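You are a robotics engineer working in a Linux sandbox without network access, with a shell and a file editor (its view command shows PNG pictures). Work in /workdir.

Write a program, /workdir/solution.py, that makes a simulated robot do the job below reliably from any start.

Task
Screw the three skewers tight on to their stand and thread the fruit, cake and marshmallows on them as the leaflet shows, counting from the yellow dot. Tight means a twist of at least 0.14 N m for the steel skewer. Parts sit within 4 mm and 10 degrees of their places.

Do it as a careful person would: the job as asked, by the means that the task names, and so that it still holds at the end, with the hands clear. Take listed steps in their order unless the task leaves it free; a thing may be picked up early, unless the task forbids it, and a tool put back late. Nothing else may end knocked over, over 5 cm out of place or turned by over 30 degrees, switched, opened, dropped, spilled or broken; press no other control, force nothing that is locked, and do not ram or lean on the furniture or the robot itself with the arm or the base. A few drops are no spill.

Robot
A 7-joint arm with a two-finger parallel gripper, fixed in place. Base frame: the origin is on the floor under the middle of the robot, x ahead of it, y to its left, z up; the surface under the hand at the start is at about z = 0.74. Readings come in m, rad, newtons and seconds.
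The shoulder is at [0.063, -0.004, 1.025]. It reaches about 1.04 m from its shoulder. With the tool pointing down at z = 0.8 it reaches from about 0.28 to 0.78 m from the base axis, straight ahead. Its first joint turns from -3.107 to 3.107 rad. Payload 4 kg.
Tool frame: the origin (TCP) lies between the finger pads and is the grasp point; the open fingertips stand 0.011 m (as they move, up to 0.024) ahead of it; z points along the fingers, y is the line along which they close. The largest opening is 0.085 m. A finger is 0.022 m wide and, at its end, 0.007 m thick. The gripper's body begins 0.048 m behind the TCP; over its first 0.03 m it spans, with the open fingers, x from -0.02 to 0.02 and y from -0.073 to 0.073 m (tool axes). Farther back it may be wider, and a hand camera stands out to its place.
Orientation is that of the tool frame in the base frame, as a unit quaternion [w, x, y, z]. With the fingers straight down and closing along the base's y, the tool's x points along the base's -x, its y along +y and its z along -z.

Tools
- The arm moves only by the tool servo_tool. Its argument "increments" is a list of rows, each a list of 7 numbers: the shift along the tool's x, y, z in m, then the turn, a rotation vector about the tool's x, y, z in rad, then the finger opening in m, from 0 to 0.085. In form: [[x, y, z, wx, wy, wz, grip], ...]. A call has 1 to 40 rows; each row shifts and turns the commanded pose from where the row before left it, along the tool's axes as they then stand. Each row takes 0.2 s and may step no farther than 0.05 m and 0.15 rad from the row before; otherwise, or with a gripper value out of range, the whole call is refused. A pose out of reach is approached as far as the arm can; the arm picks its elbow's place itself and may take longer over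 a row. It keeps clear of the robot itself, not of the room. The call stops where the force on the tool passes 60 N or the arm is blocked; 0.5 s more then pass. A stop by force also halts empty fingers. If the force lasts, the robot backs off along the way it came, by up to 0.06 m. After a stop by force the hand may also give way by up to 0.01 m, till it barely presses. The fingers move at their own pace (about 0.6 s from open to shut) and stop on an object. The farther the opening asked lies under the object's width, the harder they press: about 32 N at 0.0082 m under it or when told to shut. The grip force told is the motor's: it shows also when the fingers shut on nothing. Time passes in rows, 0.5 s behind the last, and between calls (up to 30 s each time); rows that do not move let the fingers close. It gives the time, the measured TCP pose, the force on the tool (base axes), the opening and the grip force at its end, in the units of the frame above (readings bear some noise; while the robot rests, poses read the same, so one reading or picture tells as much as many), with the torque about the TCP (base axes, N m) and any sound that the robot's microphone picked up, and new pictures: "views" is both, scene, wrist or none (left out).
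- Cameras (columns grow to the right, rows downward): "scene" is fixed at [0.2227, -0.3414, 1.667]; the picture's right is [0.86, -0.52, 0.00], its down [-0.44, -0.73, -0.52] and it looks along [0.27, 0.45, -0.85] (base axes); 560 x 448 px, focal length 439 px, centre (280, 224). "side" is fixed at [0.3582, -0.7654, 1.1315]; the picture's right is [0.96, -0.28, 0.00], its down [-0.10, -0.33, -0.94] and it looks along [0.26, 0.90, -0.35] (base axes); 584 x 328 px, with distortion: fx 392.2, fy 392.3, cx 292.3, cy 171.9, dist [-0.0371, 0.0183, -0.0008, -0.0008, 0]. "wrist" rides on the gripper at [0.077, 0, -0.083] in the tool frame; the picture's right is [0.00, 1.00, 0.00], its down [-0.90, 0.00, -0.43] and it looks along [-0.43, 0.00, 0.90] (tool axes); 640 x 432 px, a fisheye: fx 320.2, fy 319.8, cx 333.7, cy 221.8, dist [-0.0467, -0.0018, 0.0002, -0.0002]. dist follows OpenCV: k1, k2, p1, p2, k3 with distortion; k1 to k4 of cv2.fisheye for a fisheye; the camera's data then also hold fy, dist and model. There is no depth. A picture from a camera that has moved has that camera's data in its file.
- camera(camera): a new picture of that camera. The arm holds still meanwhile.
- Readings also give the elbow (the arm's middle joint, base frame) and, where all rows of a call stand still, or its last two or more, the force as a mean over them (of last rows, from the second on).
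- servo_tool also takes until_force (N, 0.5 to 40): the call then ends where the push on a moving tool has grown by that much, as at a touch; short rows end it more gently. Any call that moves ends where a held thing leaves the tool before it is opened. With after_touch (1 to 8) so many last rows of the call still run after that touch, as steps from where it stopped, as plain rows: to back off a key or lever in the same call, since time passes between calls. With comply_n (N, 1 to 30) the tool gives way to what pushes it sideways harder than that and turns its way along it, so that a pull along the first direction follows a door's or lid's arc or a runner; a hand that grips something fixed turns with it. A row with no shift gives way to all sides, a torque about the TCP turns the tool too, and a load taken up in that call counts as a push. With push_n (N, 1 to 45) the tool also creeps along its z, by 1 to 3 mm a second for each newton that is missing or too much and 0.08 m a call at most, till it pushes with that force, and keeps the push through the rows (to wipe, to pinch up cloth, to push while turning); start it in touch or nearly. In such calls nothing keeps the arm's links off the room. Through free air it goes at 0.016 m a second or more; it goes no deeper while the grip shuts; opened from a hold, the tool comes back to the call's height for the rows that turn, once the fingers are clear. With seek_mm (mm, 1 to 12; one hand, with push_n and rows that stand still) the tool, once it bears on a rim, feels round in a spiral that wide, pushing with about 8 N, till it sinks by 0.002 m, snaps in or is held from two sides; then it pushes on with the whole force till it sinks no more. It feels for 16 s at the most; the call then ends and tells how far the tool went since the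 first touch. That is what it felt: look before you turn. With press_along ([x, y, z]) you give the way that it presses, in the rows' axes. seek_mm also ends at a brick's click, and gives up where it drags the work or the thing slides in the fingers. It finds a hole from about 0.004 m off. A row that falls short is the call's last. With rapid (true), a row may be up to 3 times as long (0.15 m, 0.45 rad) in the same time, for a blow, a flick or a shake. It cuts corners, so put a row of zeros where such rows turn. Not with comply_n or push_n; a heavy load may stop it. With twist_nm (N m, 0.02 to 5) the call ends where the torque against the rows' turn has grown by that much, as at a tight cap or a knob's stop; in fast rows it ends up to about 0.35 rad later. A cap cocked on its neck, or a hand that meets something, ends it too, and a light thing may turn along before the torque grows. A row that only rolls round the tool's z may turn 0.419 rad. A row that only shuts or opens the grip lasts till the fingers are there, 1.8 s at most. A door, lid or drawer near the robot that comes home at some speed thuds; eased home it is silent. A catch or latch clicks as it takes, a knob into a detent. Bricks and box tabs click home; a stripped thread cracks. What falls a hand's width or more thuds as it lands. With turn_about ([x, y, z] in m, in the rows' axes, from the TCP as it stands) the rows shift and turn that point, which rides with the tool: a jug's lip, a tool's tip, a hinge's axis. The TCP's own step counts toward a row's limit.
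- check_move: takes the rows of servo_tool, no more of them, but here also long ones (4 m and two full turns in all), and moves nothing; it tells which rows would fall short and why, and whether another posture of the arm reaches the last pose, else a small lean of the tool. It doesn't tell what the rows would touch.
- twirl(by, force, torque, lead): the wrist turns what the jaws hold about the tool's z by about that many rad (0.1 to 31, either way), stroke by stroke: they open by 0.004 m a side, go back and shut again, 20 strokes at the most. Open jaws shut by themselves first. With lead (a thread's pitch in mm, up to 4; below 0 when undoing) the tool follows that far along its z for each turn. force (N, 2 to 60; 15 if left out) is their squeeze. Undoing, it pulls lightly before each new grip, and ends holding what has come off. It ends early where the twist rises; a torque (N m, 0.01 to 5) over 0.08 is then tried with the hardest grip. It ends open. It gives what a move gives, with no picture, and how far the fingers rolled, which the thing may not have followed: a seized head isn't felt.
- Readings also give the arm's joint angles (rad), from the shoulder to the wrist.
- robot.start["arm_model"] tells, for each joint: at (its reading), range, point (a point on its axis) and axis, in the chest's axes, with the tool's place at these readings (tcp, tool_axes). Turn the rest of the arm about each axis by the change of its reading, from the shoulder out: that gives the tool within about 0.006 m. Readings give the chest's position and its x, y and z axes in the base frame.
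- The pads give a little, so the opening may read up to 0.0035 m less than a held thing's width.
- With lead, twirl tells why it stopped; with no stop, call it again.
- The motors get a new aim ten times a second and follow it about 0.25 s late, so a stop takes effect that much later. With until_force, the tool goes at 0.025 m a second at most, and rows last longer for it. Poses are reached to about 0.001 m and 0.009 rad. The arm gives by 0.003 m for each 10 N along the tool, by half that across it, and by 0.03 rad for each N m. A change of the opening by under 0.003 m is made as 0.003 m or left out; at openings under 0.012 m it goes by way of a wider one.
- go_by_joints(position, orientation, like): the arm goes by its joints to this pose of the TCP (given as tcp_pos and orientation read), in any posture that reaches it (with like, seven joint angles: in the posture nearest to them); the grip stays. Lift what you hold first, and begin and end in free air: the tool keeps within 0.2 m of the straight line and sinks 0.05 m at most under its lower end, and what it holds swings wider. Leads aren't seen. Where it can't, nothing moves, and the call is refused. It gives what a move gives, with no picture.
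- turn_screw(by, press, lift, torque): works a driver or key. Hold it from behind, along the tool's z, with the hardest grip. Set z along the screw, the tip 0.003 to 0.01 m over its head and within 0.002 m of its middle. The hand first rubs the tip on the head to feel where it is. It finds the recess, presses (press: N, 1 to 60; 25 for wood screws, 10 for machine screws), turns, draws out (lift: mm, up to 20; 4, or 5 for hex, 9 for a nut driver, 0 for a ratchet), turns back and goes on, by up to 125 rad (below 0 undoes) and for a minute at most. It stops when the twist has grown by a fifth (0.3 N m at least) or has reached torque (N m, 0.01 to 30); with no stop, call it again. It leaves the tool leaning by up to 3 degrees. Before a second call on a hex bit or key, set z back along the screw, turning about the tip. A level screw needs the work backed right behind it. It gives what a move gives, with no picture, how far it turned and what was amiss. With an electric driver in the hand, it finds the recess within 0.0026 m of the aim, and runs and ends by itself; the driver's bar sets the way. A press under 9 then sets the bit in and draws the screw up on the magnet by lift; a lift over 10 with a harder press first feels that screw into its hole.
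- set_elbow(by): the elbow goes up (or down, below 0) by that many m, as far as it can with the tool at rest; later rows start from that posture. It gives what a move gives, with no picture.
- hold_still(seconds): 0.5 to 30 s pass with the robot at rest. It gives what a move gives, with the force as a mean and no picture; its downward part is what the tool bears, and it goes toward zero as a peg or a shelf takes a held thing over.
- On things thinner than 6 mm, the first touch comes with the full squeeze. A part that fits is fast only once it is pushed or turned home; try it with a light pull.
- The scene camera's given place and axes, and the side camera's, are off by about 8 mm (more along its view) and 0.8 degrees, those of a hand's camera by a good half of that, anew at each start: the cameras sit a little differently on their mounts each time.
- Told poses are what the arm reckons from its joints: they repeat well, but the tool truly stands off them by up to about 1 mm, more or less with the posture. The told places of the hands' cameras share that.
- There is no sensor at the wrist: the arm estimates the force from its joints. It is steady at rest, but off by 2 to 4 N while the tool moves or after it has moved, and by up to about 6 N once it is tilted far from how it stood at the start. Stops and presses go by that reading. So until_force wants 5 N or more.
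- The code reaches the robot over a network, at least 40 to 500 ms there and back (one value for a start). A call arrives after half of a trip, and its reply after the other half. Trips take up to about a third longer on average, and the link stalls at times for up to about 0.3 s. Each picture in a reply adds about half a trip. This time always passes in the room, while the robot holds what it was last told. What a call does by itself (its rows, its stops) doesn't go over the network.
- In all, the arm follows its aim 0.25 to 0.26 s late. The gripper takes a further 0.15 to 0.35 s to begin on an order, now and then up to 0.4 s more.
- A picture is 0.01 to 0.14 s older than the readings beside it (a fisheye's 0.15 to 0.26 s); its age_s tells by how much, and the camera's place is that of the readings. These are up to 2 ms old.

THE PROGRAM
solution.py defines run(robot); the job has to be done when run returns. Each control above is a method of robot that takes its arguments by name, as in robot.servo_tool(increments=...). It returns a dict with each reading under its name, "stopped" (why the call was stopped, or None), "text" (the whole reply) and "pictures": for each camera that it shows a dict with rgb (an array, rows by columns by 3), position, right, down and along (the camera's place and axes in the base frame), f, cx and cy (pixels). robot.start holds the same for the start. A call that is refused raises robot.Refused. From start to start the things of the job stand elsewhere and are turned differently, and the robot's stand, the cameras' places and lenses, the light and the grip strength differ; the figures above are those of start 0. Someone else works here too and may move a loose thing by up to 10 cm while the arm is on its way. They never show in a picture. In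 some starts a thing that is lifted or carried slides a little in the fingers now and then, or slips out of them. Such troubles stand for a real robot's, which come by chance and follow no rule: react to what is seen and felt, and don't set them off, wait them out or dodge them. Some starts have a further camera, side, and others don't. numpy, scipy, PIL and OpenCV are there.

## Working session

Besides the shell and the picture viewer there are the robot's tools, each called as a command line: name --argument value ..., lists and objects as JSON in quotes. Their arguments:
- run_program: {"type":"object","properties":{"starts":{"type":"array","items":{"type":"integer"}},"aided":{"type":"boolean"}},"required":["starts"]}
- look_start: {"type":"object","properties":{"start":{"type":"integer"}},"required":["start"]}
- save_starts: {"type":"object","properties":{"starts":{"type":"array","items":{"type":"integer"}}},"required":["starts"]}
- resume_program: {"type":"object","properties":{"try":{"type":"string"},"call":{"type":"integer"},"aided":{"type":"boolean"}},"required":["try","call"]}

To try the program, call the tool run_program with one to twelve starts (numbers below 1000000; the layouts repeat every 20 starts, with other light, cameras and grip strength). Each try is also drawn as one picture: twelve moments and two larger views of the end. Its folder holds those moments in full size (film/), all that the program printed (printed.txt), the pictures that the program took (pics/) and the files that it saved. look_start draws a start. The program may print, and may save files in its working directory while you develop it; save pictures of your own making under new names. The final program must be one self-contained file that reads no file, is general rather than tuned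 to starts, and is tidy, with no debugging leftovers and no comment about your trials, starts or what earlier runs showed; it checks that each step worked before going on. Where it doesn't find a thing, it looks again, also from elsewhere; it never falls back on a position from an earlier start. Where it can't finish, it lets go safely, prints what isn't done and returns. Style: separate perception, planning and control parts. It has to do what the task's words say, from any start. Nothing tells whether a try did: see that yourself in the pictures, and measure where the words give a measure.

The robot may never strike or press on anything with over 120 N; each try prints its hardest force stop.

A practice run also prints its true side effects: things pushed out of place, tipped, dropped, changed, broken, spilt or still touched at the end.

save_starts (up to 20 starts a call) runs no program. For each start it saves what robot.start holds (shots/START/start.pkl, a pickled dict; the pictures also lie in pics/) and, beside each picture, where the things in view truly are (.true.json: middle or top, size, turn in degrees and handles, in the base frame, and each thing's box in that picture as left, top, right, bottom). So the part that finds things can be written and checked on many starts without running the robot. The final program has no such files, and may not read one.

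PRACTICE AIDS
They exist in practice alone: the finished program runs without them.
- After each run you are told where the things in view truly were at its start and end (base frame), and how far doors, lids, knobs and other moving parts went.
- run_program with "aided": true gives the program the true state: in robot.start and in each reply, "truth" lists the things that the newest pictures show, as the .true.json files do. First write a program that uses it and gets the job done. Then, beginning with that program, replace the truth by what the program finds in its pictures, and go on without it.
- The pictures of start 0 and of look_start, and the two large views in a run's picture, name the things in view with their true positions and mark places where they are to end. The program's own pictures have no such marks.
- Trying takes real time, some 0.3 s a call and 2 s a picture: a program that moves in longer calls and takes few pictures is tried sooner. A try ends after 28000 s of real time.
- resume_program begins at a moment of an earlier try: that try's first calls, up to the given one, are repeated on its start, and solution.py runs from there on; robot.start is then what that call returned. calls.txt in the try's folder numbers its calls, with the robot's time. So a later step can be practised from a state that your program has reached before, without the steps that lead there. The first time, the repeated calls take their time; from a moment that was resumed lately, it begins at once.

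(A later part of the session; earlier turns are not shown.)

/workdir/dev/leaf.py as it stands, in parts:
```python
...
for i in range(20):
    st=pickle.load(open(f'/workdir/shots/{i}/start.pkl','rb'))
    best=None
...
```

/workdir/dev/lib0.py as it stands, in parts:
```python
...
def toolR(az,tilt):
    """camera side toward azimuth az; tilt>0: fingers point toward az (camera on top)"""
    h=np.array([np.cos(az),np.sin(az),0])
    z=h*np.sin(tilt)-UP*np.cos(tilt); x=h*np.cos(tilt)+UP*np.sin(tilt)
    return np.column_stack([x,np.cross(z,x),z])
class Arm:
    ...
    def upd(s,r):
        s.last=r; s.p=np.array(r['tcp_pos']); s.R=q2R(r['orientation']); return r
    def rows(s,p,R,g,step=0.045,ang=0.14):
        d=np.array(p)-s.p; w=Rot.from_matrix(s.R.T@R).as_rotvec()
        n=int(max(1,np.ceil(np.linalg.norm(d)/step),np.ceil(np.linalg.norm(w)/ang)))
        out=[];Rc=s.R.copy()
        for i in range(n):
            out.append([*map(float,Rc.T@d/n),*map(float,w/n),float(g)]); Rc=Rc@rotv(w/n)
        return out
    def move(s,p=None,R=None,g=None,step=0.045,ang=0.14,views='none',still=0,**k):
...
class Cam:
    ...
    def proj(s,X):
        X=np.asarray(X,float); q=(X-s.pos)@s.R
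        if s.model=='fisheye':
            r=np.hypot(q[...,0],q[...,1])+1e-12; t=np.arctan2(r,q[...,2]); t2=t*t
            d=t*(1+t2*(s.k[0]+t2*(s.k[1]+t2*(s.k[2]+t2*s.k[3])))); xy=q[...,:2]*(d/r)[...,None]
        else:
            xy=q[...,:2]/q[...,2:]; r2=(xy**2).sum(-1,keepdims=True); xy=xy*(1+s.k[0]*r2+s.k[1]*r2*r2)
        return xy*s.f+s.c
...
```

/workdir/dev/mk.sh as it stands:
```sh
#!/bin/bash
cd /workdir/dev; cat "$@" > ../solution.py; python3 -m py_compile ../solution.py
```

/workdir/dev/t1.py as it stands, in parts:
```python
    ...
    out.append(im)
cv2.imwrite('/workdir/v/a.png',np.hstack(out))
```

```bash
cd /workdir/dev && cat > e2.py <<'EOF'
def near(T,p): return min(T,key=lambda t:np.linalg.norm(np.array(t['centre'])[:2]-p[:2]))
def run(robot):
    A=Arm(robot); T=robot.start['truth']
    jobs=[((0.498,0.257),28,[-3,-3,-4,-4,-5,-5,-6,-6,-7]),((0.463,0.397),29,[-3,-3,-4,-4,-5,-5,-6]),((0.461,0.331),31,[-2,-2,-3,-3,-4,-4,-5]),((0.468,0.084),32,[-3,-3,-4,-4,-5,-5,-6]),((0.475,0.015),31,[-2,-2,-3,-3,-4,-4])]
    for xy,w,ds in jobs:
        t=near(T,np.array(xy)); c=np.array(t['centre']); 
        az=np.pi+(np.radians(t['yaw'])+np.pi/4)%(np.pi/2)-np.pi/4 if t['name'][:3] in('cak','pin') else np.pi*0.5+0.01
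        if t['name'][:3]=='mel': az=np.pi
        R=toolR(az,0); z=t['foot_top_z'][0]+0.026
        A.move([c[0],c[1],0.83],R,g=0.045); A.move([c[0],c[1],z],R,step=0.02)
        for d in ds:
            g=(w+d)/1000; A.g=g
            s=f"{t['name'][:6]} d={d} "
            for k in range(3):
                r=A.upd(robot.servo_tool(increments=[[0,0,0,0,0,0,g]],views='none'))
                s+=f"| {r['t']} w={r['grip_width']*1000:.1f} F={r['gripper_force']} {'STOP' if r['stopped'] else ''}"
            r=A.move([c[0],c[1],z+0.03],R,still=1,step=0.01,views='none')
            s+=f" lifted: w={r['grip_width']*1000:.1f} F={r['gripper_force']} {r['stopped']}"
            print(s)
            A.move([c[0],c[1],z],R)
            A.move([c[0],c[1],z],R,g=(w+12)/1000,still=2)
        A.move([c[0],c[1],0.83],R)
EOF
./mk.sh lib0.py e2.py
```

```text
(no output)
```

run_program --starts '[20]' --aided true

```text
start 20: the program ran to its end; ended at 257 s after 231 calls; force stops 0; side effects: none; picture: runs/004_start20/film.png
truly, at the start (base frame, m): cake cube middle [0.469, 0.501, 0.753], turned -101.0 degrees; cored strawberry middle [0.461, 0.331, 0.754], turned 178.0 degrees; marshmallow middle [0.762, 0.425, 0.753], turned -11.0 degrees; pineapple chunk middle [0.722, -0.044, 0.75], turned -49.0 degrees; melon round middle [0.617, -0.009, 0.755], turned 3.0 degrees; pineapple chunk middle [0.475, 0.015, 0.75], turned 82.0 degrees; cake cube middle [0.498, 0.257, 0.753], turned 128.0 degrees; melon round middle [0.468, 0.084, 0.751], turned -33.0 degrees; marshmallow middle [0.617, 0.308, 0.753], turned 176.0 degrees; cored strawberry middle [0.518, 0.564, 0.754], turned 80.0 degrees; melon round middle [0.491, -0.125, 0.751], turned 60.0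 degrees; marshmallow middle [0.463, 0.397, 0.753], turned 141.0 degrees; cake cube middle [0.527, 0.428, 0.765], turned -4.0 degrees; cored strawberry middle [0.698, 0.253, 0.754], turned -166.0 degrees; pineapple chunk middle [0.549, 0.001, 0.755], turned 180.0 degrees; steel skewer middle [0.762, 0.071, 0.749], turned -8.0 degrees
truly, at the end (base frame, m): cake cube middle [0.469, 0.501, 0.753], turned -101.0 degrees; cored strawberry middle [0.46, 0.334, 0.754], turned 177.0 degrees; marshmallow middle [0.762, 0.425, 0.753], turned -11.0 degrees; pineapple chunk middle [0.722, -0.044, 0.75], turned -49.0 degrees; melon round middle [0.617, -0.009, 0.755], turned 3.0 degrees; pineapple chunk middle [0.473, 0.015, 0.75], turned 82.0 degrees; cake cube middle [0.44, 0.188, 0.753], turned 131.0 degrees; melon round middle [0.467, 0.084, 0.751], turned -22.0 degrees; marshmallow middle [0.617, 0.308, 0.753], turned 176.0 degrees; cored strawberry middle [0.518, 0.564, 0.754], turned 80.0 degrees; melon round middle [0.491, -0.125, 0.751], turned 60.0 degrees; marshmallow middle [0.463, 0.397, 0.753], turned 157.0 degrees; cake cube middle [0.527, 0.428, 0.765], turned -4.0 degrees; cored strawberry middle [0.698, 0.253, 0.754], turned -166.0 degrees; pineapple chunk middle [0.549, 0.001, 0.755], turned 180.0 degrees; steel skewer middle [0.762, 0.071, 0.749], turned -8.0 degrees
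6 STOP| 83.5 w=25.8 F=2.9  lifted: w=25.8 F=2.6 None
marshm d=-4 | 88.1 w=25.8 F=4.7 | 88.9 w=25.5 F=3.1 | 89.7 w=25.5 F=3.1  lifted: w=25.5 F=3.7 None
marshm d=-5 | 94.7 w=23.6 F=18.7 | 95.6 w=26.2 F=4.7 STOP| 96.4 w=24.7 F=3.0  lifted: w=24.7 F=3.5 None
marshm d=-5 | 101.0 w=24.7 F=3.8 | 101.8 w=24.7 F=3.2 | 102.8 w=24.7 F=3.8  lifted: w=24.7 F=3.1 None
marshm d=-6 | 107.5 w=24.3 F=4.1 | 108.3 w=23.9 F=3.8 | 109.1 w=23.9 F=3.9  lifted: w=23.9 F=4.0 None
cored  d=-2 | 117.5 w=30.0 F=2.5 | 118.3 w=30.0 F=3.2 | 119.1 w=30.0 F=2.7  lifted: w=30.0 F=2.2 None
cored  d=-2 | 123.8 w=30.4 F=2.2 | 124.6 w=30.4 F=2.5 | 125.4 w=30.4 F=2.5  lifted: w=30.4 F=2.6 None
cored  d=-3 | 130.0 w=29.6 F=4.6 | 130.8 w=29.6 F=5.3 | 131.6 w=29.6 F=4.6  lifted: w=29.6 F=4.7 None
cored  d=-3 | 136.5 w=29.6 F=8.6 | 137.8 w=30.0 F=4.9 | 138.6 w=30.0 F=4.5  lifted: w=29.6 F=4.4 None
cored  d=-4 | 143.8 w=29.6 F=7.2 | 144.7 w=29.6 F=6.5 | 145.4 w=29.6 F=7.0  lifted: w=29.6 F=6.8 None
cored  d=-4 | 150.2 w=29.6 F=5.5 | 151.0 w=29.6 F=5.1 | 151.8 w=29.6 F=5.7  lifted: w=29.6 F=6.1 None
cored  d=-5 | 156.4 w=29.3 F=8.8 | 157.2 w=29.3 F=9.0 | 158.0 w=29.3 F=9.4  lifted: w=29.3 F=8.9 None
melon  d=-3 | 168.5 w=30.4 F=4.9 | 169.3 w=30.4 F=4.6 | 170.1 w=30.4 F=4.3  lifted: w=30.4 F=5.2 None
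melon  d=-3 | 174.9 w=30.4 F=2.6 | 175.7 w=30.4 F=2.6 | 176.5 w=30.4 F=3.1  lifted: w=30.4 F=2.1 None
melon  d=-4 | 181.2 w=29.6 F=6.3 | 182.4 w=30.0 F=5.1 | 183.2 w=30.0 F=5.2  lifted: w=30.0 F=4.8 None
melon  d=-4 | 187.8 w=30.0 F=3.8 | 188.6 w=30.0 F=3.7 | 189.4 w=30.0 F=4.4  lifted: w=30.0 F=4.3 None
melon  d=-5 | 194.5 w=29.3 F=6.4 | 195.3 w=29.3 F=6.6 | 196.1 w=29.3 F=6.2  lifted: w=29.3 F=6.0 None
melon  d=-5 | 200.7 w=28.9 F=5.9 | 201.5 w=28.9 F=5.6 | 202.3 w=28.9 F=6.0  lifted: w=28.9 F=5.5 None
melon  d=-6 | 207.7 w=28.5 F=5.9 | 208.4 w=28.5 F=6.0 | 209.2 w=28.5 F=6.7  lifted: w=28.5 F=6.0 None
pineap d=-2 | 218.1 w=30.4 F=4.8 | 218.9 w=30.4 F=4.3 | 219.8 w=30.4 F=4.3  lifted: w=30.4 F=4.0 None
pineap d=-2 | 225.2 w=30.4 F=4.4 | 226.0 w=30.4 F=4.1 | 226.8 w=30.4 F=4.7  lifted: w=30.4 F=4.6 None
pineap d=-3 | 231.7 w=30.4 F=7.2 | 232.5 w=30.4 F=7.1 | 233.3 w=30.4 F=7.6  lifted: w=30.4 F=7.2 None
pineap d=-3 | 238.1 w=30.4 F=5.9 | 238.9 w=30.4 F=5.8 | 239.7 w=30.4 F=5.8  lifted: w=30.4 F=5.8 None
pineap d=-4 | 244.4 w=30.0 F=8.3 | 245.2 w=30.0 F=8.0 | 246.0 w=30.0 F=7.7  lifted: w=30.0 F=7.9 None
pineap d=-4 | 250.9 w=30.0 F=8.0 | 251.7 w=30.0 F=8.1 | 252.5 w=30.0 F=7.9  lifted: w=30.0 F=8.3 None
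```

```bash
cd /workdir/runs/004_start20; head -22 printed.txt
```

```text
cake c d=-3 | 6.3 w=25.1 F=0.0 | 7.1 w=25.1 F=0.1 | 7.9 w=25.1 F=0.0  lifted: w=25.1 F=0.0 None
cake c d=-3 | 12.4 w=25.1 F=0.1 | 13.3 w=25.1 F=0.1 | 14.0 w=25.1 F=0.0  lifted: w=25.1 F=0.1 None
cake c d=-4 | 18.7 w=24.3 F=0.1 | 19.5 w=24.3 F=0.1 | 20.2 w=24.3 F=0.1  lifted: w=24.3 F=0.0 None
cake c d=-4 | 25.1 w=24.3 F=0.1 | 25.9 w=24.3 F=0.1 | 26.6 w=24.3 F=0.0  lifted: w=24.3 F=0.0 None
cake c d=-5 | 31.2 w=23.2 F=0.1 | 32.0 w=23.2 F=0.0 | 32.8 w=23.2 F=0.0  lifted: w=23.2 F=0.0 None
cake c d=-5 | 37.4 w=23.2 F=0.0 | 38.2 w=23.2 F=0.0 | 39.0 w=23.2 F=0.1  lifted: w=23.2 F=0.0 None
cake c d=-6 | 43.6 w=22.4 F=0.0 | 44.4 w=22.4 F=0.2 | 45.2 w=22.4 F=0.0  lifted: w=22.4 F=0.0 None
cake c d=-6 | 49.8 w=22.4 F=0.1 | 50.6 w=22.4 F=0.0 | 51.4 w=22.4 F=0.1  lifted: w=22.4 F=0.1 None
cake c d=-7 | 56.5 w=21.3 F=0.0 | 57.3 w=21.3 F=0.1 | 58.1 w=21.3 F=0.2  lifted: w=21.7 F=0.1 None
marshm d=-3 | 69.4 w=26.2 F=2.7 | 70.2 w=26.2 F=2.6 | 71.0 w=26.2 F=2.3  lifted: w=26.2 F=2.2 None
marshm d=-3 | 75.8 w=26.2 F=2.5 | 76.5 w=26.2 F=2.1 | 77.3 w=26.2 F=1.8  lifted: w=26.2 F=2.0 None
marshm d=-4 | 81.7 w=25.1 F=6.9 | 82.7 w=27.0 F=4.6 STOP| 83.5 w=25.8 F=2.9  lifted: w=25.8 F=2.6 None
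marshm d=-4 | 88.1 w=25.8 F=4.7 | 88.9 w=25.5 F=3.1 | 89.7 w=25.5 F=3.1  lifted: w=25.5 F=3.7 None
marshm d=-5 | 94.7 w=23.6 F=18.7 | 95.6 w=26.2 F=4.7 STOP| 96.4 w=24.7 F=3.0  lifted: w=24.7 F=3.5 None
marshm d=-5 | 101.0 w=24.7 F=3.8 | 101.8 w=24.7 F=3.2 | 102.8 w=24.7 F=3.8  lifted: w=24.7 F=3.1 None
marshm d=-6 | 107.5 w=24.3 F=4.1 | 108.3 w=23.9 F=3.8 | 109.1 w=23.9 F=3.9  lifted: w=23.9 F=4.0 None
cored  d=-2 | 117.5 w=30.0 F=2.5 | 118.3 w=30.0 F=3.2 | 119.1 w=30.0 F=2.7  lifted: w=30.0 F=2.2 None
cored  d=-2 | 123.8 w=30.4 F=2.2 | 124.6 w=30.4 F=2.5 | 125.4 w=30.4 F=2.5  lifted: w=30.4 F=2.6 None
cored  d=-3 | 130.0 w=29.6 F=4.6 | 130.8 w=29.6 F=5.3 | 131.6 w=29.6 F=4.6  lifted: w=29.6 F=4.7 None
cored  d=-3 | 136.5 w=29.6 F=8.6 | 137.8 w=30.0 F=4.9 | 138.6 w=30.0 F=4.5  lifted: w=29.6 F=4.4 None
cored  d=-4 | 143.8 w=29.6 F=7.2 | 144.7 w=29.6 F=6.5 | 145.4 w=29.6 F=7.0  lifted: w=29.6 F=6.8 None
cored  d=-4 | 150.2 w=29.6 F=5.5 | 151.0 w=29.6 F=5.1 | 151.8 w=29.6 F=5.7  lifted: w=29.6 F=6.1 None
```

```bash
cd /workdir/dev && cat > e2.py <<'EOF'
def near(T,p,n): return min([t for t in T if t['name'][:3]==n],key=lambda t:np.linalg.norm(np.array(t['centre'])[:2]-p[:2]))
def run(robot):
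    A=Arm(robot); T=robot.start['truth']
    print(robot.check_move(increments=[[0,0,0.01,0,0,0,0.05]]))
    jobs=[('cak',(0.498,0.257),28,-6),('cak',(0.469,0.501),28,-8),('cak',(0.527,0.428),28,-11),('mar',(0.463,0.397),29,-8),('mar',(0.617,0.308),29,-12),('cor',(0.461,0.331),31,-6),('cor',(0.698,0.253),31,-8),('cor',(0.518,0.564),31,-11),('mel',(0.468,0.084),32,-8),('mel',(0.491,-0.125),32,-11)]
    for n,xy,w,d in jobs:
        c=np.array([*xy,0])
        for k in range(2):
            r=A.move([c[0],c[1],0.82],toolR(np.pi,0),g=0.06,views='both')
            t=near(r['truth'],c,n); c=np.array(t['centre']); 
        az=np.pi+(np.radians(t['yaw'])+np.pi/4)%(np.pi/2)-np.pi/4 if n in('cak','pin') else np.pi*0.75
        if n=='mel': az=np.pi
        R=toolR(az,0); z=t['foot_top_z'][0]+0.026
        A.move([c[0],c[1],0.82],R,g=0.045); A.move([c[0],c[1],z],R,step=0.02)
        for k in range(2):
            g=(w+d)/1000; A.g=g
            s=f"{t['name'][:6]} d={d} "
            r=A.upd(robot.servo_tool(increments=[[0,0,0.00001,0,0,0,g]],views='none'))
            for k in range(4):
                s+=f"| {r['t']} w={r['grip_width']*1000:.1f} F={r['gripper_force']} {'STOP' if r['stopped'] else ''}"
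                r=robot.hold_still(seconds=0.5)
            print(s)
            A.move([c[0],c[1],z],R,g=(w+12)/1000,still=2)
        A.move([c[0],c[1],0.83],R)
EOF
./mk.sh lib0.py e2.py
```

```text
(no output)
```

run_program --starts '[40]' --aided true

```text
start 40: the program ran to its end; ended at 206 s after 171 calls; force stops 0; side effects: kebab cake1 broken; kebab melon2 broken; picture: runs/005_start40/film.png
truly, at the start (base frame, m): cake cube middle [0.469, 0.501, 0.753], turned -101.0 degrees; cored strawberry middle [0.461, 0.331, 0.754], turned 178.0 degrees; marshmallow middle [0.762, 0.425, 0.753], turned -11.0 degrees; pineapple chunk middle [0.722, -0.044, 0.75], turned -49.0 degrees; melon round middle [0.617, -0.009, 0.755], turned 3.0 degrees; pineapple chunk middle [0.475, 0.015, 0.75], turned 82.0 degrees; cake cube middle [0.498, 0.257, 0.753], turned 128.0 degrees; melon round middle [0.468, 0.084, 0.751], turned -33.0 degrees; marshmallow middle [0.617, 0.308, 0.753], turned 176.0 degrees; cored strawberry middle [0.518, 0.564, 0.754], turned 80.0 degrees; melon round middle [0.491, -0.125, 0.751], turned 60.0 degrees; marshmallow middle [0.463, 0.397, 0.753], turned 141.0 degrees; cake cube middle [0.527, 0.428, 0.765], turned -4.0 degrees; cored strawberry middle [0.698, 0.253, 0.754], turned -166.0 degrees; pineapple chunk middle [0.549, 0.001, 0.755], turned 180.0 degrees; steel skewer middle [0.762, 0.071, 0.749], turned -8.0 degrees
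truly, at the end (base frame, m): cake cube middle [0.469, 0.501, 0.753], turned -101.0 degrees; cored strawberry middle [0.461, 0.331, 0.754], turned 178.0 degrees; marshmallow middle [0.762, 0.425, 0.753], turned -11.0 degrees; pineapple chunk middle [0.722, -0.044, 0.75], turned -49.0 degrees; melon round middle [0.617, -0.009, 0.755], turned 3.0 degrees; pineapple chunk middle [0.475, 0.015, 0.75], turned 82.0 degrees; cake cube middle [0.498, 0.257, 0.753], turned 128.0 degrees; melon round middle [0.468, 0.085, 0.751], turned -31.0 degrees; marshmallow middle [0.617, 0.308, 0.753], turned 176.0 degrees; cored strawberry middle [0.518, 0.564, 0.754], turned 80.0 degrees; melon round middle [0.492, -0.125, 0.751], turned 67.0 degrees; marshmallow middle [0.463, 0.397, 0.753], turned 141.0 degrees; cake cube middle [0.527, 0.428, 0.765], turned -4.0 degrees; cored strawberry middle [0.698, 0.253, 0.754], turned -166.0 degrees; pineapple chunk middle [0.549, 0.001, 0.755], turned 180.0 degrees; steel skewer middle [0.762, 0.071, 0.749], turned -8.0 degrees
centre': [0.527, 0.428, 0.765], 'size': [0.028, 0.028, 0.026], 'yaw': -4.0, 'tilt': 0, 'foot_top_z': [0.752, 0.778]}, {'name': 'cored strawberry', 'centre': [0.698, 0.253, 0.754], 'size': [0.031, 0.031, 0.028], 'yaw': -166.0, 'tilt': 0, 'foot_top_z': [0.74, 0.768]}, {'name': 'pineapple chunk', 'centre': [0.549, 0.001, 0.755], 'size': [0.031, 0.031, 0.02], 'yaw': 180.0, 'tilt': 90, 'foot_top_z': [0.737, 0.773]}, {'name': 'steel skewer', 'centre': [0.762, 0.071, 0.749], 'size': [0.03, 0.03, 0.162], 'yaw': -8.0, 'tilt': 95, 'foot_top_z': [0.723, 0.775]}], 'pictures': {}}
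cake c d=-6 | 9.8 w=18.7 F=22.0 | 10.8 w=22.9 F=5.1 | 11.9 w=22.1 F=2.3 | 13.1 w=22.1 F=2.8 
cake c d=-6 | 16.6 w=22.4 F=1.6 | 17.7 w=22.4 F=1.9 | 18.8 w=22.4 F=1.5 | 19.9 w=22.4 F=2.2 
cake c d=-8 | 30.2 w=20.3 F=0.1 | 31.3 w=20.3 F=0.0 | 32.5 w=20.3 F=0.0 | 33.5 w=20.3 F=0.1 
cake c d=-8 | 37.3 w=20.3 F=0.1 | 38.4 w=20.3 F=0.0 | 39.5 w=20.3 F=0.1 | 40.6 w=20.3 F=0.1 
cake c d=-11 | 49.6 w=17.2 F=0.1 | 50.7 w=17.2 F=0.1 | 51.8 w=17.2 F=0.1 | 52.9 w=17.2 F=0.2 
cake c d=-11 | 56.5 w=17.2 F=0.0 | 57.6 w=17.2 F=0.0 | 58.7 w=17.2 F=0.1 | 59.8 w=17.2 F=0.2 
marshm d=-8 | 68.9 w=21.3 F=0.0 | 70.0 w=21.3 F=0.1 | 71.2 w=21.3 F=0.0 | 72.3 w=21.3 F=0.0 
marshm d=-8 | 75.9 w=21.3 F=0.0 | 77.0 w=21.3 F=0.1 | 78.1 w=21.3 F=0.0 | 79.2 w=21.3 F=0.1 
marshm d=-12 | 90.0 w=17.2 F=0.1 | 91.1 w=17.2 F=0.0 | 92.2 w=17.2 F=0.0 | 93.4 w=17.2 F=0.1 
marshm d=-12 | 97.0 w=17.2 F=0.0 | 98.2 w=17.2 F=0.0 | 99.3 w=17.2 F=0.1 | 100.4 w=17.2 F=0.1 
cored  d=-6 | 109.3 w=25.2 F=0.0 | 110.4 w=25.2 F=0.0 | 111.5 w=25.2 F=0.0 | 112.7 w=25.2 F=0.1 
cored  d=-6 | 116.3 w=25.2 F=0.1 | 117.4 w=25.2 F=0.0 | 118.5 w=25.2 F=0.1 | 119.6 w=25.2 F=0.1 
cored  d=-8 | 129.2 w=23.1 F=0.0 | 130.3 w=23.1 F=0.0 | 131.4 w=23.1 F=0.0 | 132.5 w=23.1 F=0.0 
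cored  d=-8 | 136.2 w=23.1 F=0.0 | 137.3 w=23.1 F=0.0 | 138.3 w=23.1 F=0.1 | 139.5 w=23.1 F=0.0 
cored  d=-11 | 148.5 w=20.3 F=0.1 | 149.8 w=20.3 F=0.1 | 150.8 w=20.3 F=0.0 | 151.9 w=20.3 F=0.1 
cored  d=-11 | 155.6 w=20.3 F=0.0 | 156.7 w=20.3 F=0.1 | 157.8 w=20.3 F=0.1 | 158.9 w=20.3 F=0.0 
melon  d=-8 | 169.9 w=27.6 F=18.5 | 171.0 w=27.6 F=18.6 | 172.1 w=27.6 F=18.2 | 173.2 w=27.6 F=18.0 
melon  d=-8 | 176.7 w=27.6 F=15.9 | 177.8 w=27.6 F=16.2 | 179.0 w=27.6 F=15.3 | 180.1 w=27.6 F=15.0 
melon  d=-11 | 192.0 w=25.5 F=26.4 | 193.1 w=25.5 F=22.1 | 194.2 w=25.5 F=21.7 | 195.3 w=25.5 F=21.3 
melon  d=-11 | 199.6 w=25.2 F=20.9 | 200.7 w=25.2 F=21.0 | 201.8 w=25.2 F=21.1 | 202.9 w=25.2 F=20.9
```

View /workdir/runs/005_start40/film.png

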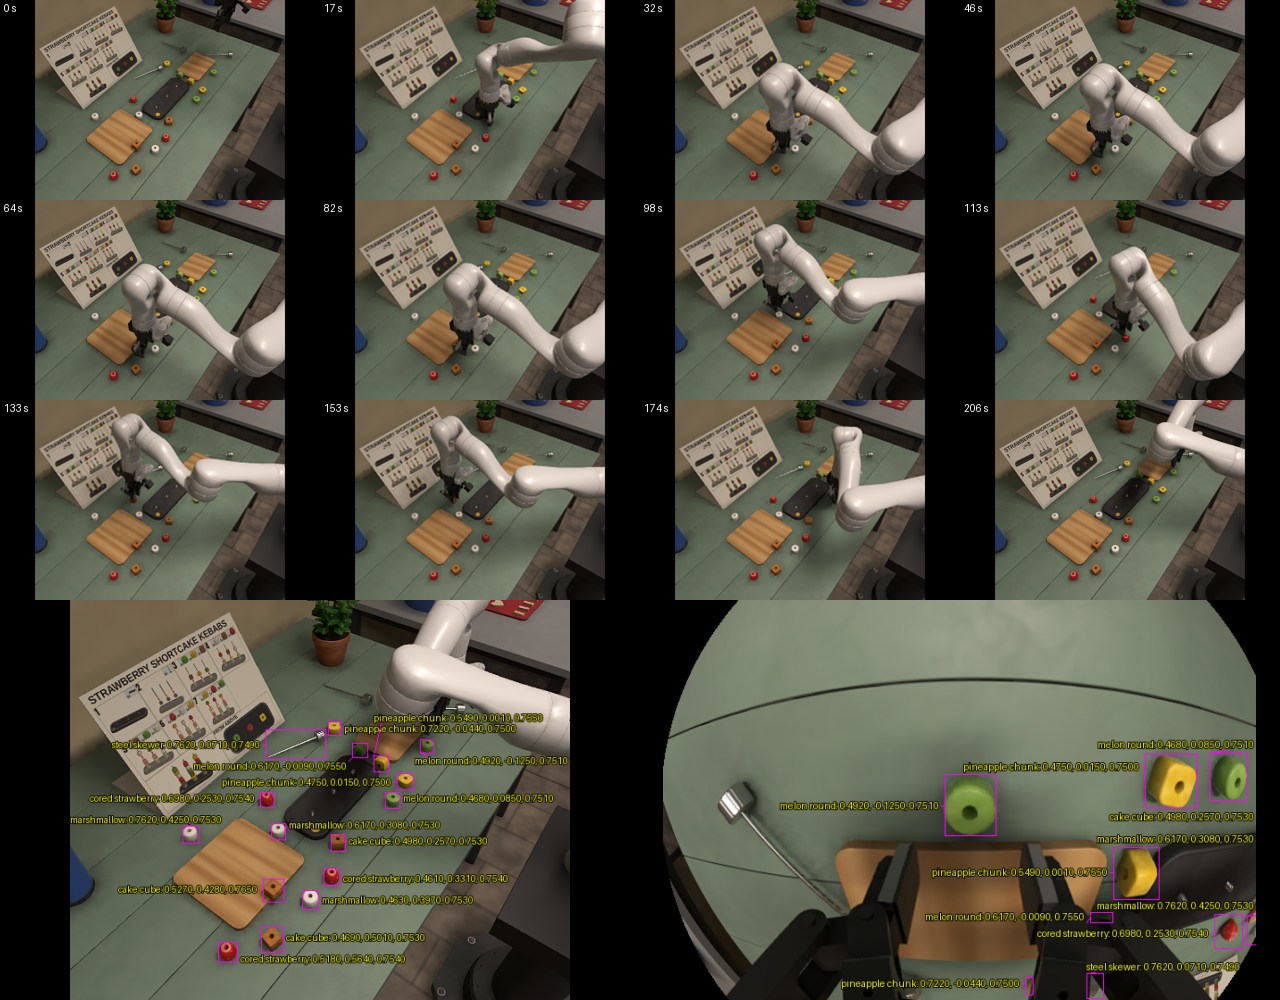

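```bash
cd /workdir/runs/005_start40; head -c 500 printed.txt; echo; sed -n 1,36p calls.txt | cut -c1-150 | tr '\n' ';'
```

```text
{'stopped': None, 'text': 'every row is in reach', 'every row is in reach': '', 'truth': [{'name': 'cake cube', 'centre': [0.469, 0.501, 0.753], 'size': [0.028, 0.028, 0.026], 'yaw': -101.0, 'tilt': 0, 'foot_top_z': [0.74, 0.766]}, {'name': 'cored strawberry', 'centre': [0.461, 0.331, 0.754], 'size': [0.031, 0.031, 0.028], 'yaw': 178.0, 'tilt': 0, 'foot_top_z': [0.74, 0.768]}, {'name': 'marshmallow', 'centre': [0.762, 0.425, 0.753], 'size': [0.029, 0.029, 0.026], 'yaw': -11.0, 'tilt': 0, 'foot_t
1 0.1 s check_move;2 3.6 s servo_tool;3 5.3 s servo_tool;4 7.0 s servo_tool;5 8.2 s servo_tool;6 9.8 s servo_tool;7 10.8 s hold_still;8 11.9 s hold_still;9 13.1 s hold_still;10 14.2 s hold_still;11 15.4 s servo_tool;12 16.6 s servo_tool;13 17.7 s hold_still;14 18.8 s hold_still;15 19.9 s hold_still;16 21.0 s hold_still;17 22.2 s servo_tool;18 23.3 s servo_tool;19 25.9 s servo_tool;20 26.8 s servo_tool;21 28.2 s servo_tool;22 29.0 s servo_tool;23 30.2 s servo_tool;24 31.3 s hold_still;25 32.5 s hold_still;26 33.5 s hold_still;27 34.7 s hold_still;28 36.1 s servo_tool;29 37.3 s servo_tool;30 38.4 s hold_still;31 39.5 s hold_still;32 40.6 s hold_still;33 41.7 s hold_still;34 43.0 s servo_tool;35 43.9 s servo_tool;36 45.2 s servo_tool;
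```

```bash
cd /workdir/dev && cat > e3.py <<'EOF'
def run(robot):
    A=Arm(robot); print(robot.start['text'])
    R=toolR(np.pi-np.radians(11),0)
    print(robot.check_move(increments=A.rows([0.469,0.501,0.82],R,0.045))['text'])
    r=A.move([0.469,0.501,0.82],R,g=0.045); print({k:v for k,v in r.items() if k not in('pictures','truth')})
    r=A.move([0.469,0.501,0.766],R,step=0.02); print(r['text'])
EOF
./mk.sh lib0.py e3.py
```

```text
(no output)
```

resume_program --try "005_start40" --call 20

```text
start 40: the program ran to its end; ended at 29 s after 3 calls; force stops 0; side effects: kebab cake1 broken; picture: runs/006_start40/film.png
truly, at the start (base frame, m): cake cube middle [0.469, 0.501, 0.753], turned -101.0 degrees; cored strawberry middle [0.461, 0.331, 0.754], turned 178.0 degrees; marshmallow middle [0.762, 0.425, 0.753], turned -11.0 degrees; pineapple chunk middle [0.722, -0.044, 0.75], turned -49.0 degrees; melon round middle [0.617, -0.009, 0.755], turned 3.0 degrees; pineapple chunk middle [0.475, 0.015, 0.75], turned 82.0 degrees; cake cube middle [0.498, 0.257, 0.753], turned 128.0 degrees; melon round middle [0.468, 0.084, 0.751], turned -33.0 degrees; marshmallow middle [0.617, 0.308, 0.753], turned 176.0 degrees; cored strawberry middle [0.518, 0.564, 0.754], turned 80.0 degrees; melon round middle [0.491, -0.125, 0.751], turned 60.0 degrees; marshmallow middle [0.463, 0.397, 0.753], turned 141.0 degrees; cake cube middle [0.527, 0.428, 0.765], turned -4.0 degrees; cored strawberry middle [0.698, 0.253, 0.754], turned -166.0 degrees; pineapple chunk middle [0.549, 0.001, 0.755], turned 180.0 degrees; steel skewer middle [0.762, 0.071, 0.749], turned -8.0 degrees
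truly, at the end (base frame, m): cake cube middle [0.469, 0.501, 0.753], turned -101.0 degrees; cored strawberry middle [0.461, 0.331, 0.754], turned 178.0 degrees; marshmallow middle [0.762, 0.425, 0.753], turned -11.0 degrees; pineapple chunk middle [0.722, -0.044, 0.75], turned -49.0 degrees; melon round middle [0.617, -0.009, 0.755], turned 3.0 degrees; pineapple chunk middle [0.475, 0.015, 0.75], turned 82.0 degrees; cake cube middle [0.498, 0.257, 0.753], turned 128.0 degrees; melon round middle [0.468, 0.084, 0.751], turned -33.0 degrees; marshmallow middle [0.617, 0.308, 0.753], turned 176.0 degrees; cored strawberry middle [0.518, 0.564, 0.754], turned 80.0 degrees; melon round middle [0.491, -0.125, 0.751], turned 60.0 degrees; marshmallow middle [0.463, 0.397, 0.753], turned 141.0 degrees; cake cube middle [0.527, 0.428, 0.765], turned -4.0 degrees; cored strawberry middle [0.698, 0.253, 0.754], turned -166.0 degrees; pineapple chunk middle [0.549, 0.001, 0.755], turned 180.0 degrees; steel skewer middle [0.762, 0.071, 0.749], turned -8.0 degrees
0.001, -0.091, 0.996, 0.0]
force: [-0.1, -1.0, -0.5]
wrist_torque: [0.23, -0.02, 0.04]
grip_width: 0.0603
gripper_force: 0.0
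joint angles: [1.339, 1.412, 1.695, 1.218, -1.463, 1.742, -3.061]
elbow: [0.1681, 0.4019, 1.0852]
out of reach, approached as far as the arm can: row 1 (row 1: joint 7 at its end (1 is at the shoulder); short by 0.033 m and 0.087 rad)
joints allow a turn about the tool's z of: [0.0, -6.109]
chest position: [0.0, -0.0001, 1.0249]
chest axes: [[1.0, 0.0, 0.0], [0.0, 1.0, 0.0], [0.0, 0.0, 1.0]]
would fall short: row 1, 2, 3 (row 1: joint 7 at its end (1 is at the shoulder); short by 0.022 m and 0.122 rad; another posture of the arm reaches the last pose)
{'stopped': None, 'text': "t: 28.4\ntcp_pos: [0.4764, 0.4348, 0.8221]\norientation: [-0.001, -0.091, 0.996, -0.001]\nforce: [-0.1, -1.0, -0.5]\nwrist_torque: [0.23, -0.02, 0.03]\ngrip_width: 0.0452\ngripper_force: 0.1\njoint angles: [1.339, 1.412, 1.695, 1.218, -1.463, 1.742, -3.061]\nelbow: [0.1681, 0.4019, 1.0852]\nout of reach, approached as far as the arm can: row 1 (row 1: joint 7 at its end (1 is at the shoulder); short by 0.022 m and 0.122 rad)\njoints allow a turn about the tool's z of: [0.0, -6.109]\nchest position: [0.0, -0.0001, 1.0249]\nchest axes: [[1.0, 0.0, 0.0], [0.0, 1.0, 0.0], [0.0, 0.0, 1.0]]", 't': 28.4, 'tcp_pos': [0.4764, 0.4348, 0.8221], 'orientation': [-0.001, -0.091, 0.996, -0.001], 'force': [-0.1, -1.0, -0.5], 'wrist_torque': [0.23, -0.02, 0.03], 'grip_width': 0.0452, 'gripper_force': 0.1, 'joint angles': [1.339, 1.412, 1.695, 1.218, -1.463, 1.742, -3.061], 'elbow': [0.1681, 0.4019, 1.0852], 'out of reach, approached as far as the arm can': 'row 1 (row 1: joint 7 at its end (1 is at the shoulder); short by 0.022 m and 0.122 rad)', "joints allow a turn about the tool's z of": [0.0, -6.109], 'chest position': [0.0, -0.0001, 1.0249], 'chest axes': [[1.0, 0.0, 0.0], [0.0, 1.0, 0.0], [0.0, 0.0, 1.0]]}
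t: 29.1
tcp_pos: [0.475, 0.4366, 0.8214]
orientation: [-0.001, -0.091, 0.996, -0.001]
force: [-0.5, -0.4, 0.5]
wrist_torque: [0.23, -0.05, -0.03]
grip_width: 0.0452
gripper_force: 0.0
joint angles: [1.342, 1.429, 1.721, 1.218, -1.487, 1.761, -3.063]
elbow: [0.167, 0.404, 1.078]
out of reach, approached as far as the arm can: row 1 (row 1: joint 7 at its end (1 is at the shoulder); short by 0.016 m and 0.07 rad)
joints allow a turn about the tool's z of: [0.0, -6.109]
chest position: [0.0, -0.0001, 1.0249]
chest axes: [[1.0, 0.0, 0.0], [0.0, 1.0, 0.0], [0.0, 0.0, 1.0]]
```

```bash
cd /workdir/dev && cat > t2.py <<'EOF'
from lib0 import *
out=[]
for i in range(20):
    st=pickle.load(open(f'/workdir/shots/{i}/start.pkl','rb'))
    print(i,st['chest position'],end='; ')
    C=Cam(st['pictures']['scene']); res=0.0035
    y,x=np.meshgrid(np.arange(0.85,-0.85,-res),np.arange(1.2,0.25,-res))
    uv=C.proj(np.stack([x,y,0*x+0.745],-1)).astype(np.float32)
    im=cv2.remap(C.rgb[:,:,::-1],uv[...,0],uv[...,1],cv2.INTER_LINEAR)
    px=lambda x,y:(int((0.85-y)/res),int((1.2-x)/res))
    for v in (0.4,0.6,0.8,1.0):
        for w in np.arange(-0.8,0.81,0.2): cv2.drawMarker(im,px(v,w),(255,255,0) if abs(w)>0.01 else (0,0,255),cv2.MARKER_CROSS,5)
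    cv2.circle(im,px(0.063,0),int(0.72/res),(255,0,255),1)
    cv2.putText(im,str(i),(3,16),0,0.6,(0,255,255),2)
    out.append(im)
cv2.imwrite('/workdir/v/a.png',np.vstack([np.hstack(out[k:k+4]) for k in range(0,20,4)]))
EOF
python3 t2.py
```

```text
0 [0.0001, -0.0002, 1.0247]; 1 [0.0001, 0.0001, 1.0249]; 2 [-0.0001, -0.0001, 1.0248]; 3 [-0.0, -0.0, 1.0246]; 4 [0.0, 0.0001, 1.0247]; 5 [0.0001, -0.0001, 1.0248]; 6 [-0.0001, -0.0001, 1.0246]; 7 [0.0001, 0.0002, 1.0249]; 8 [0.0001, 0.0001, 1.0247]; 9 [0.0, -0.0002, 1.0249]; 10 [0.0001, -0.0002, 1.0249]; 11 [0.0, 0.0, 1.0248]; 12 [-0.0, -0.0002, 1.0247]; 13 [-0.0001, -0.0001, 1.0247]; 14 [-0.0002, 0.0001, 1.0246]; 15 [-0.0001, -0.0, 1.0248]; 16 [0.0001, 0.0001, 1.0249]; 17 [0.0001, -0.0, 1.025]; 18 [-0.0, -0.0001, 1.0248]; 19 [0.0, -0.0001, 1.025]; 
```

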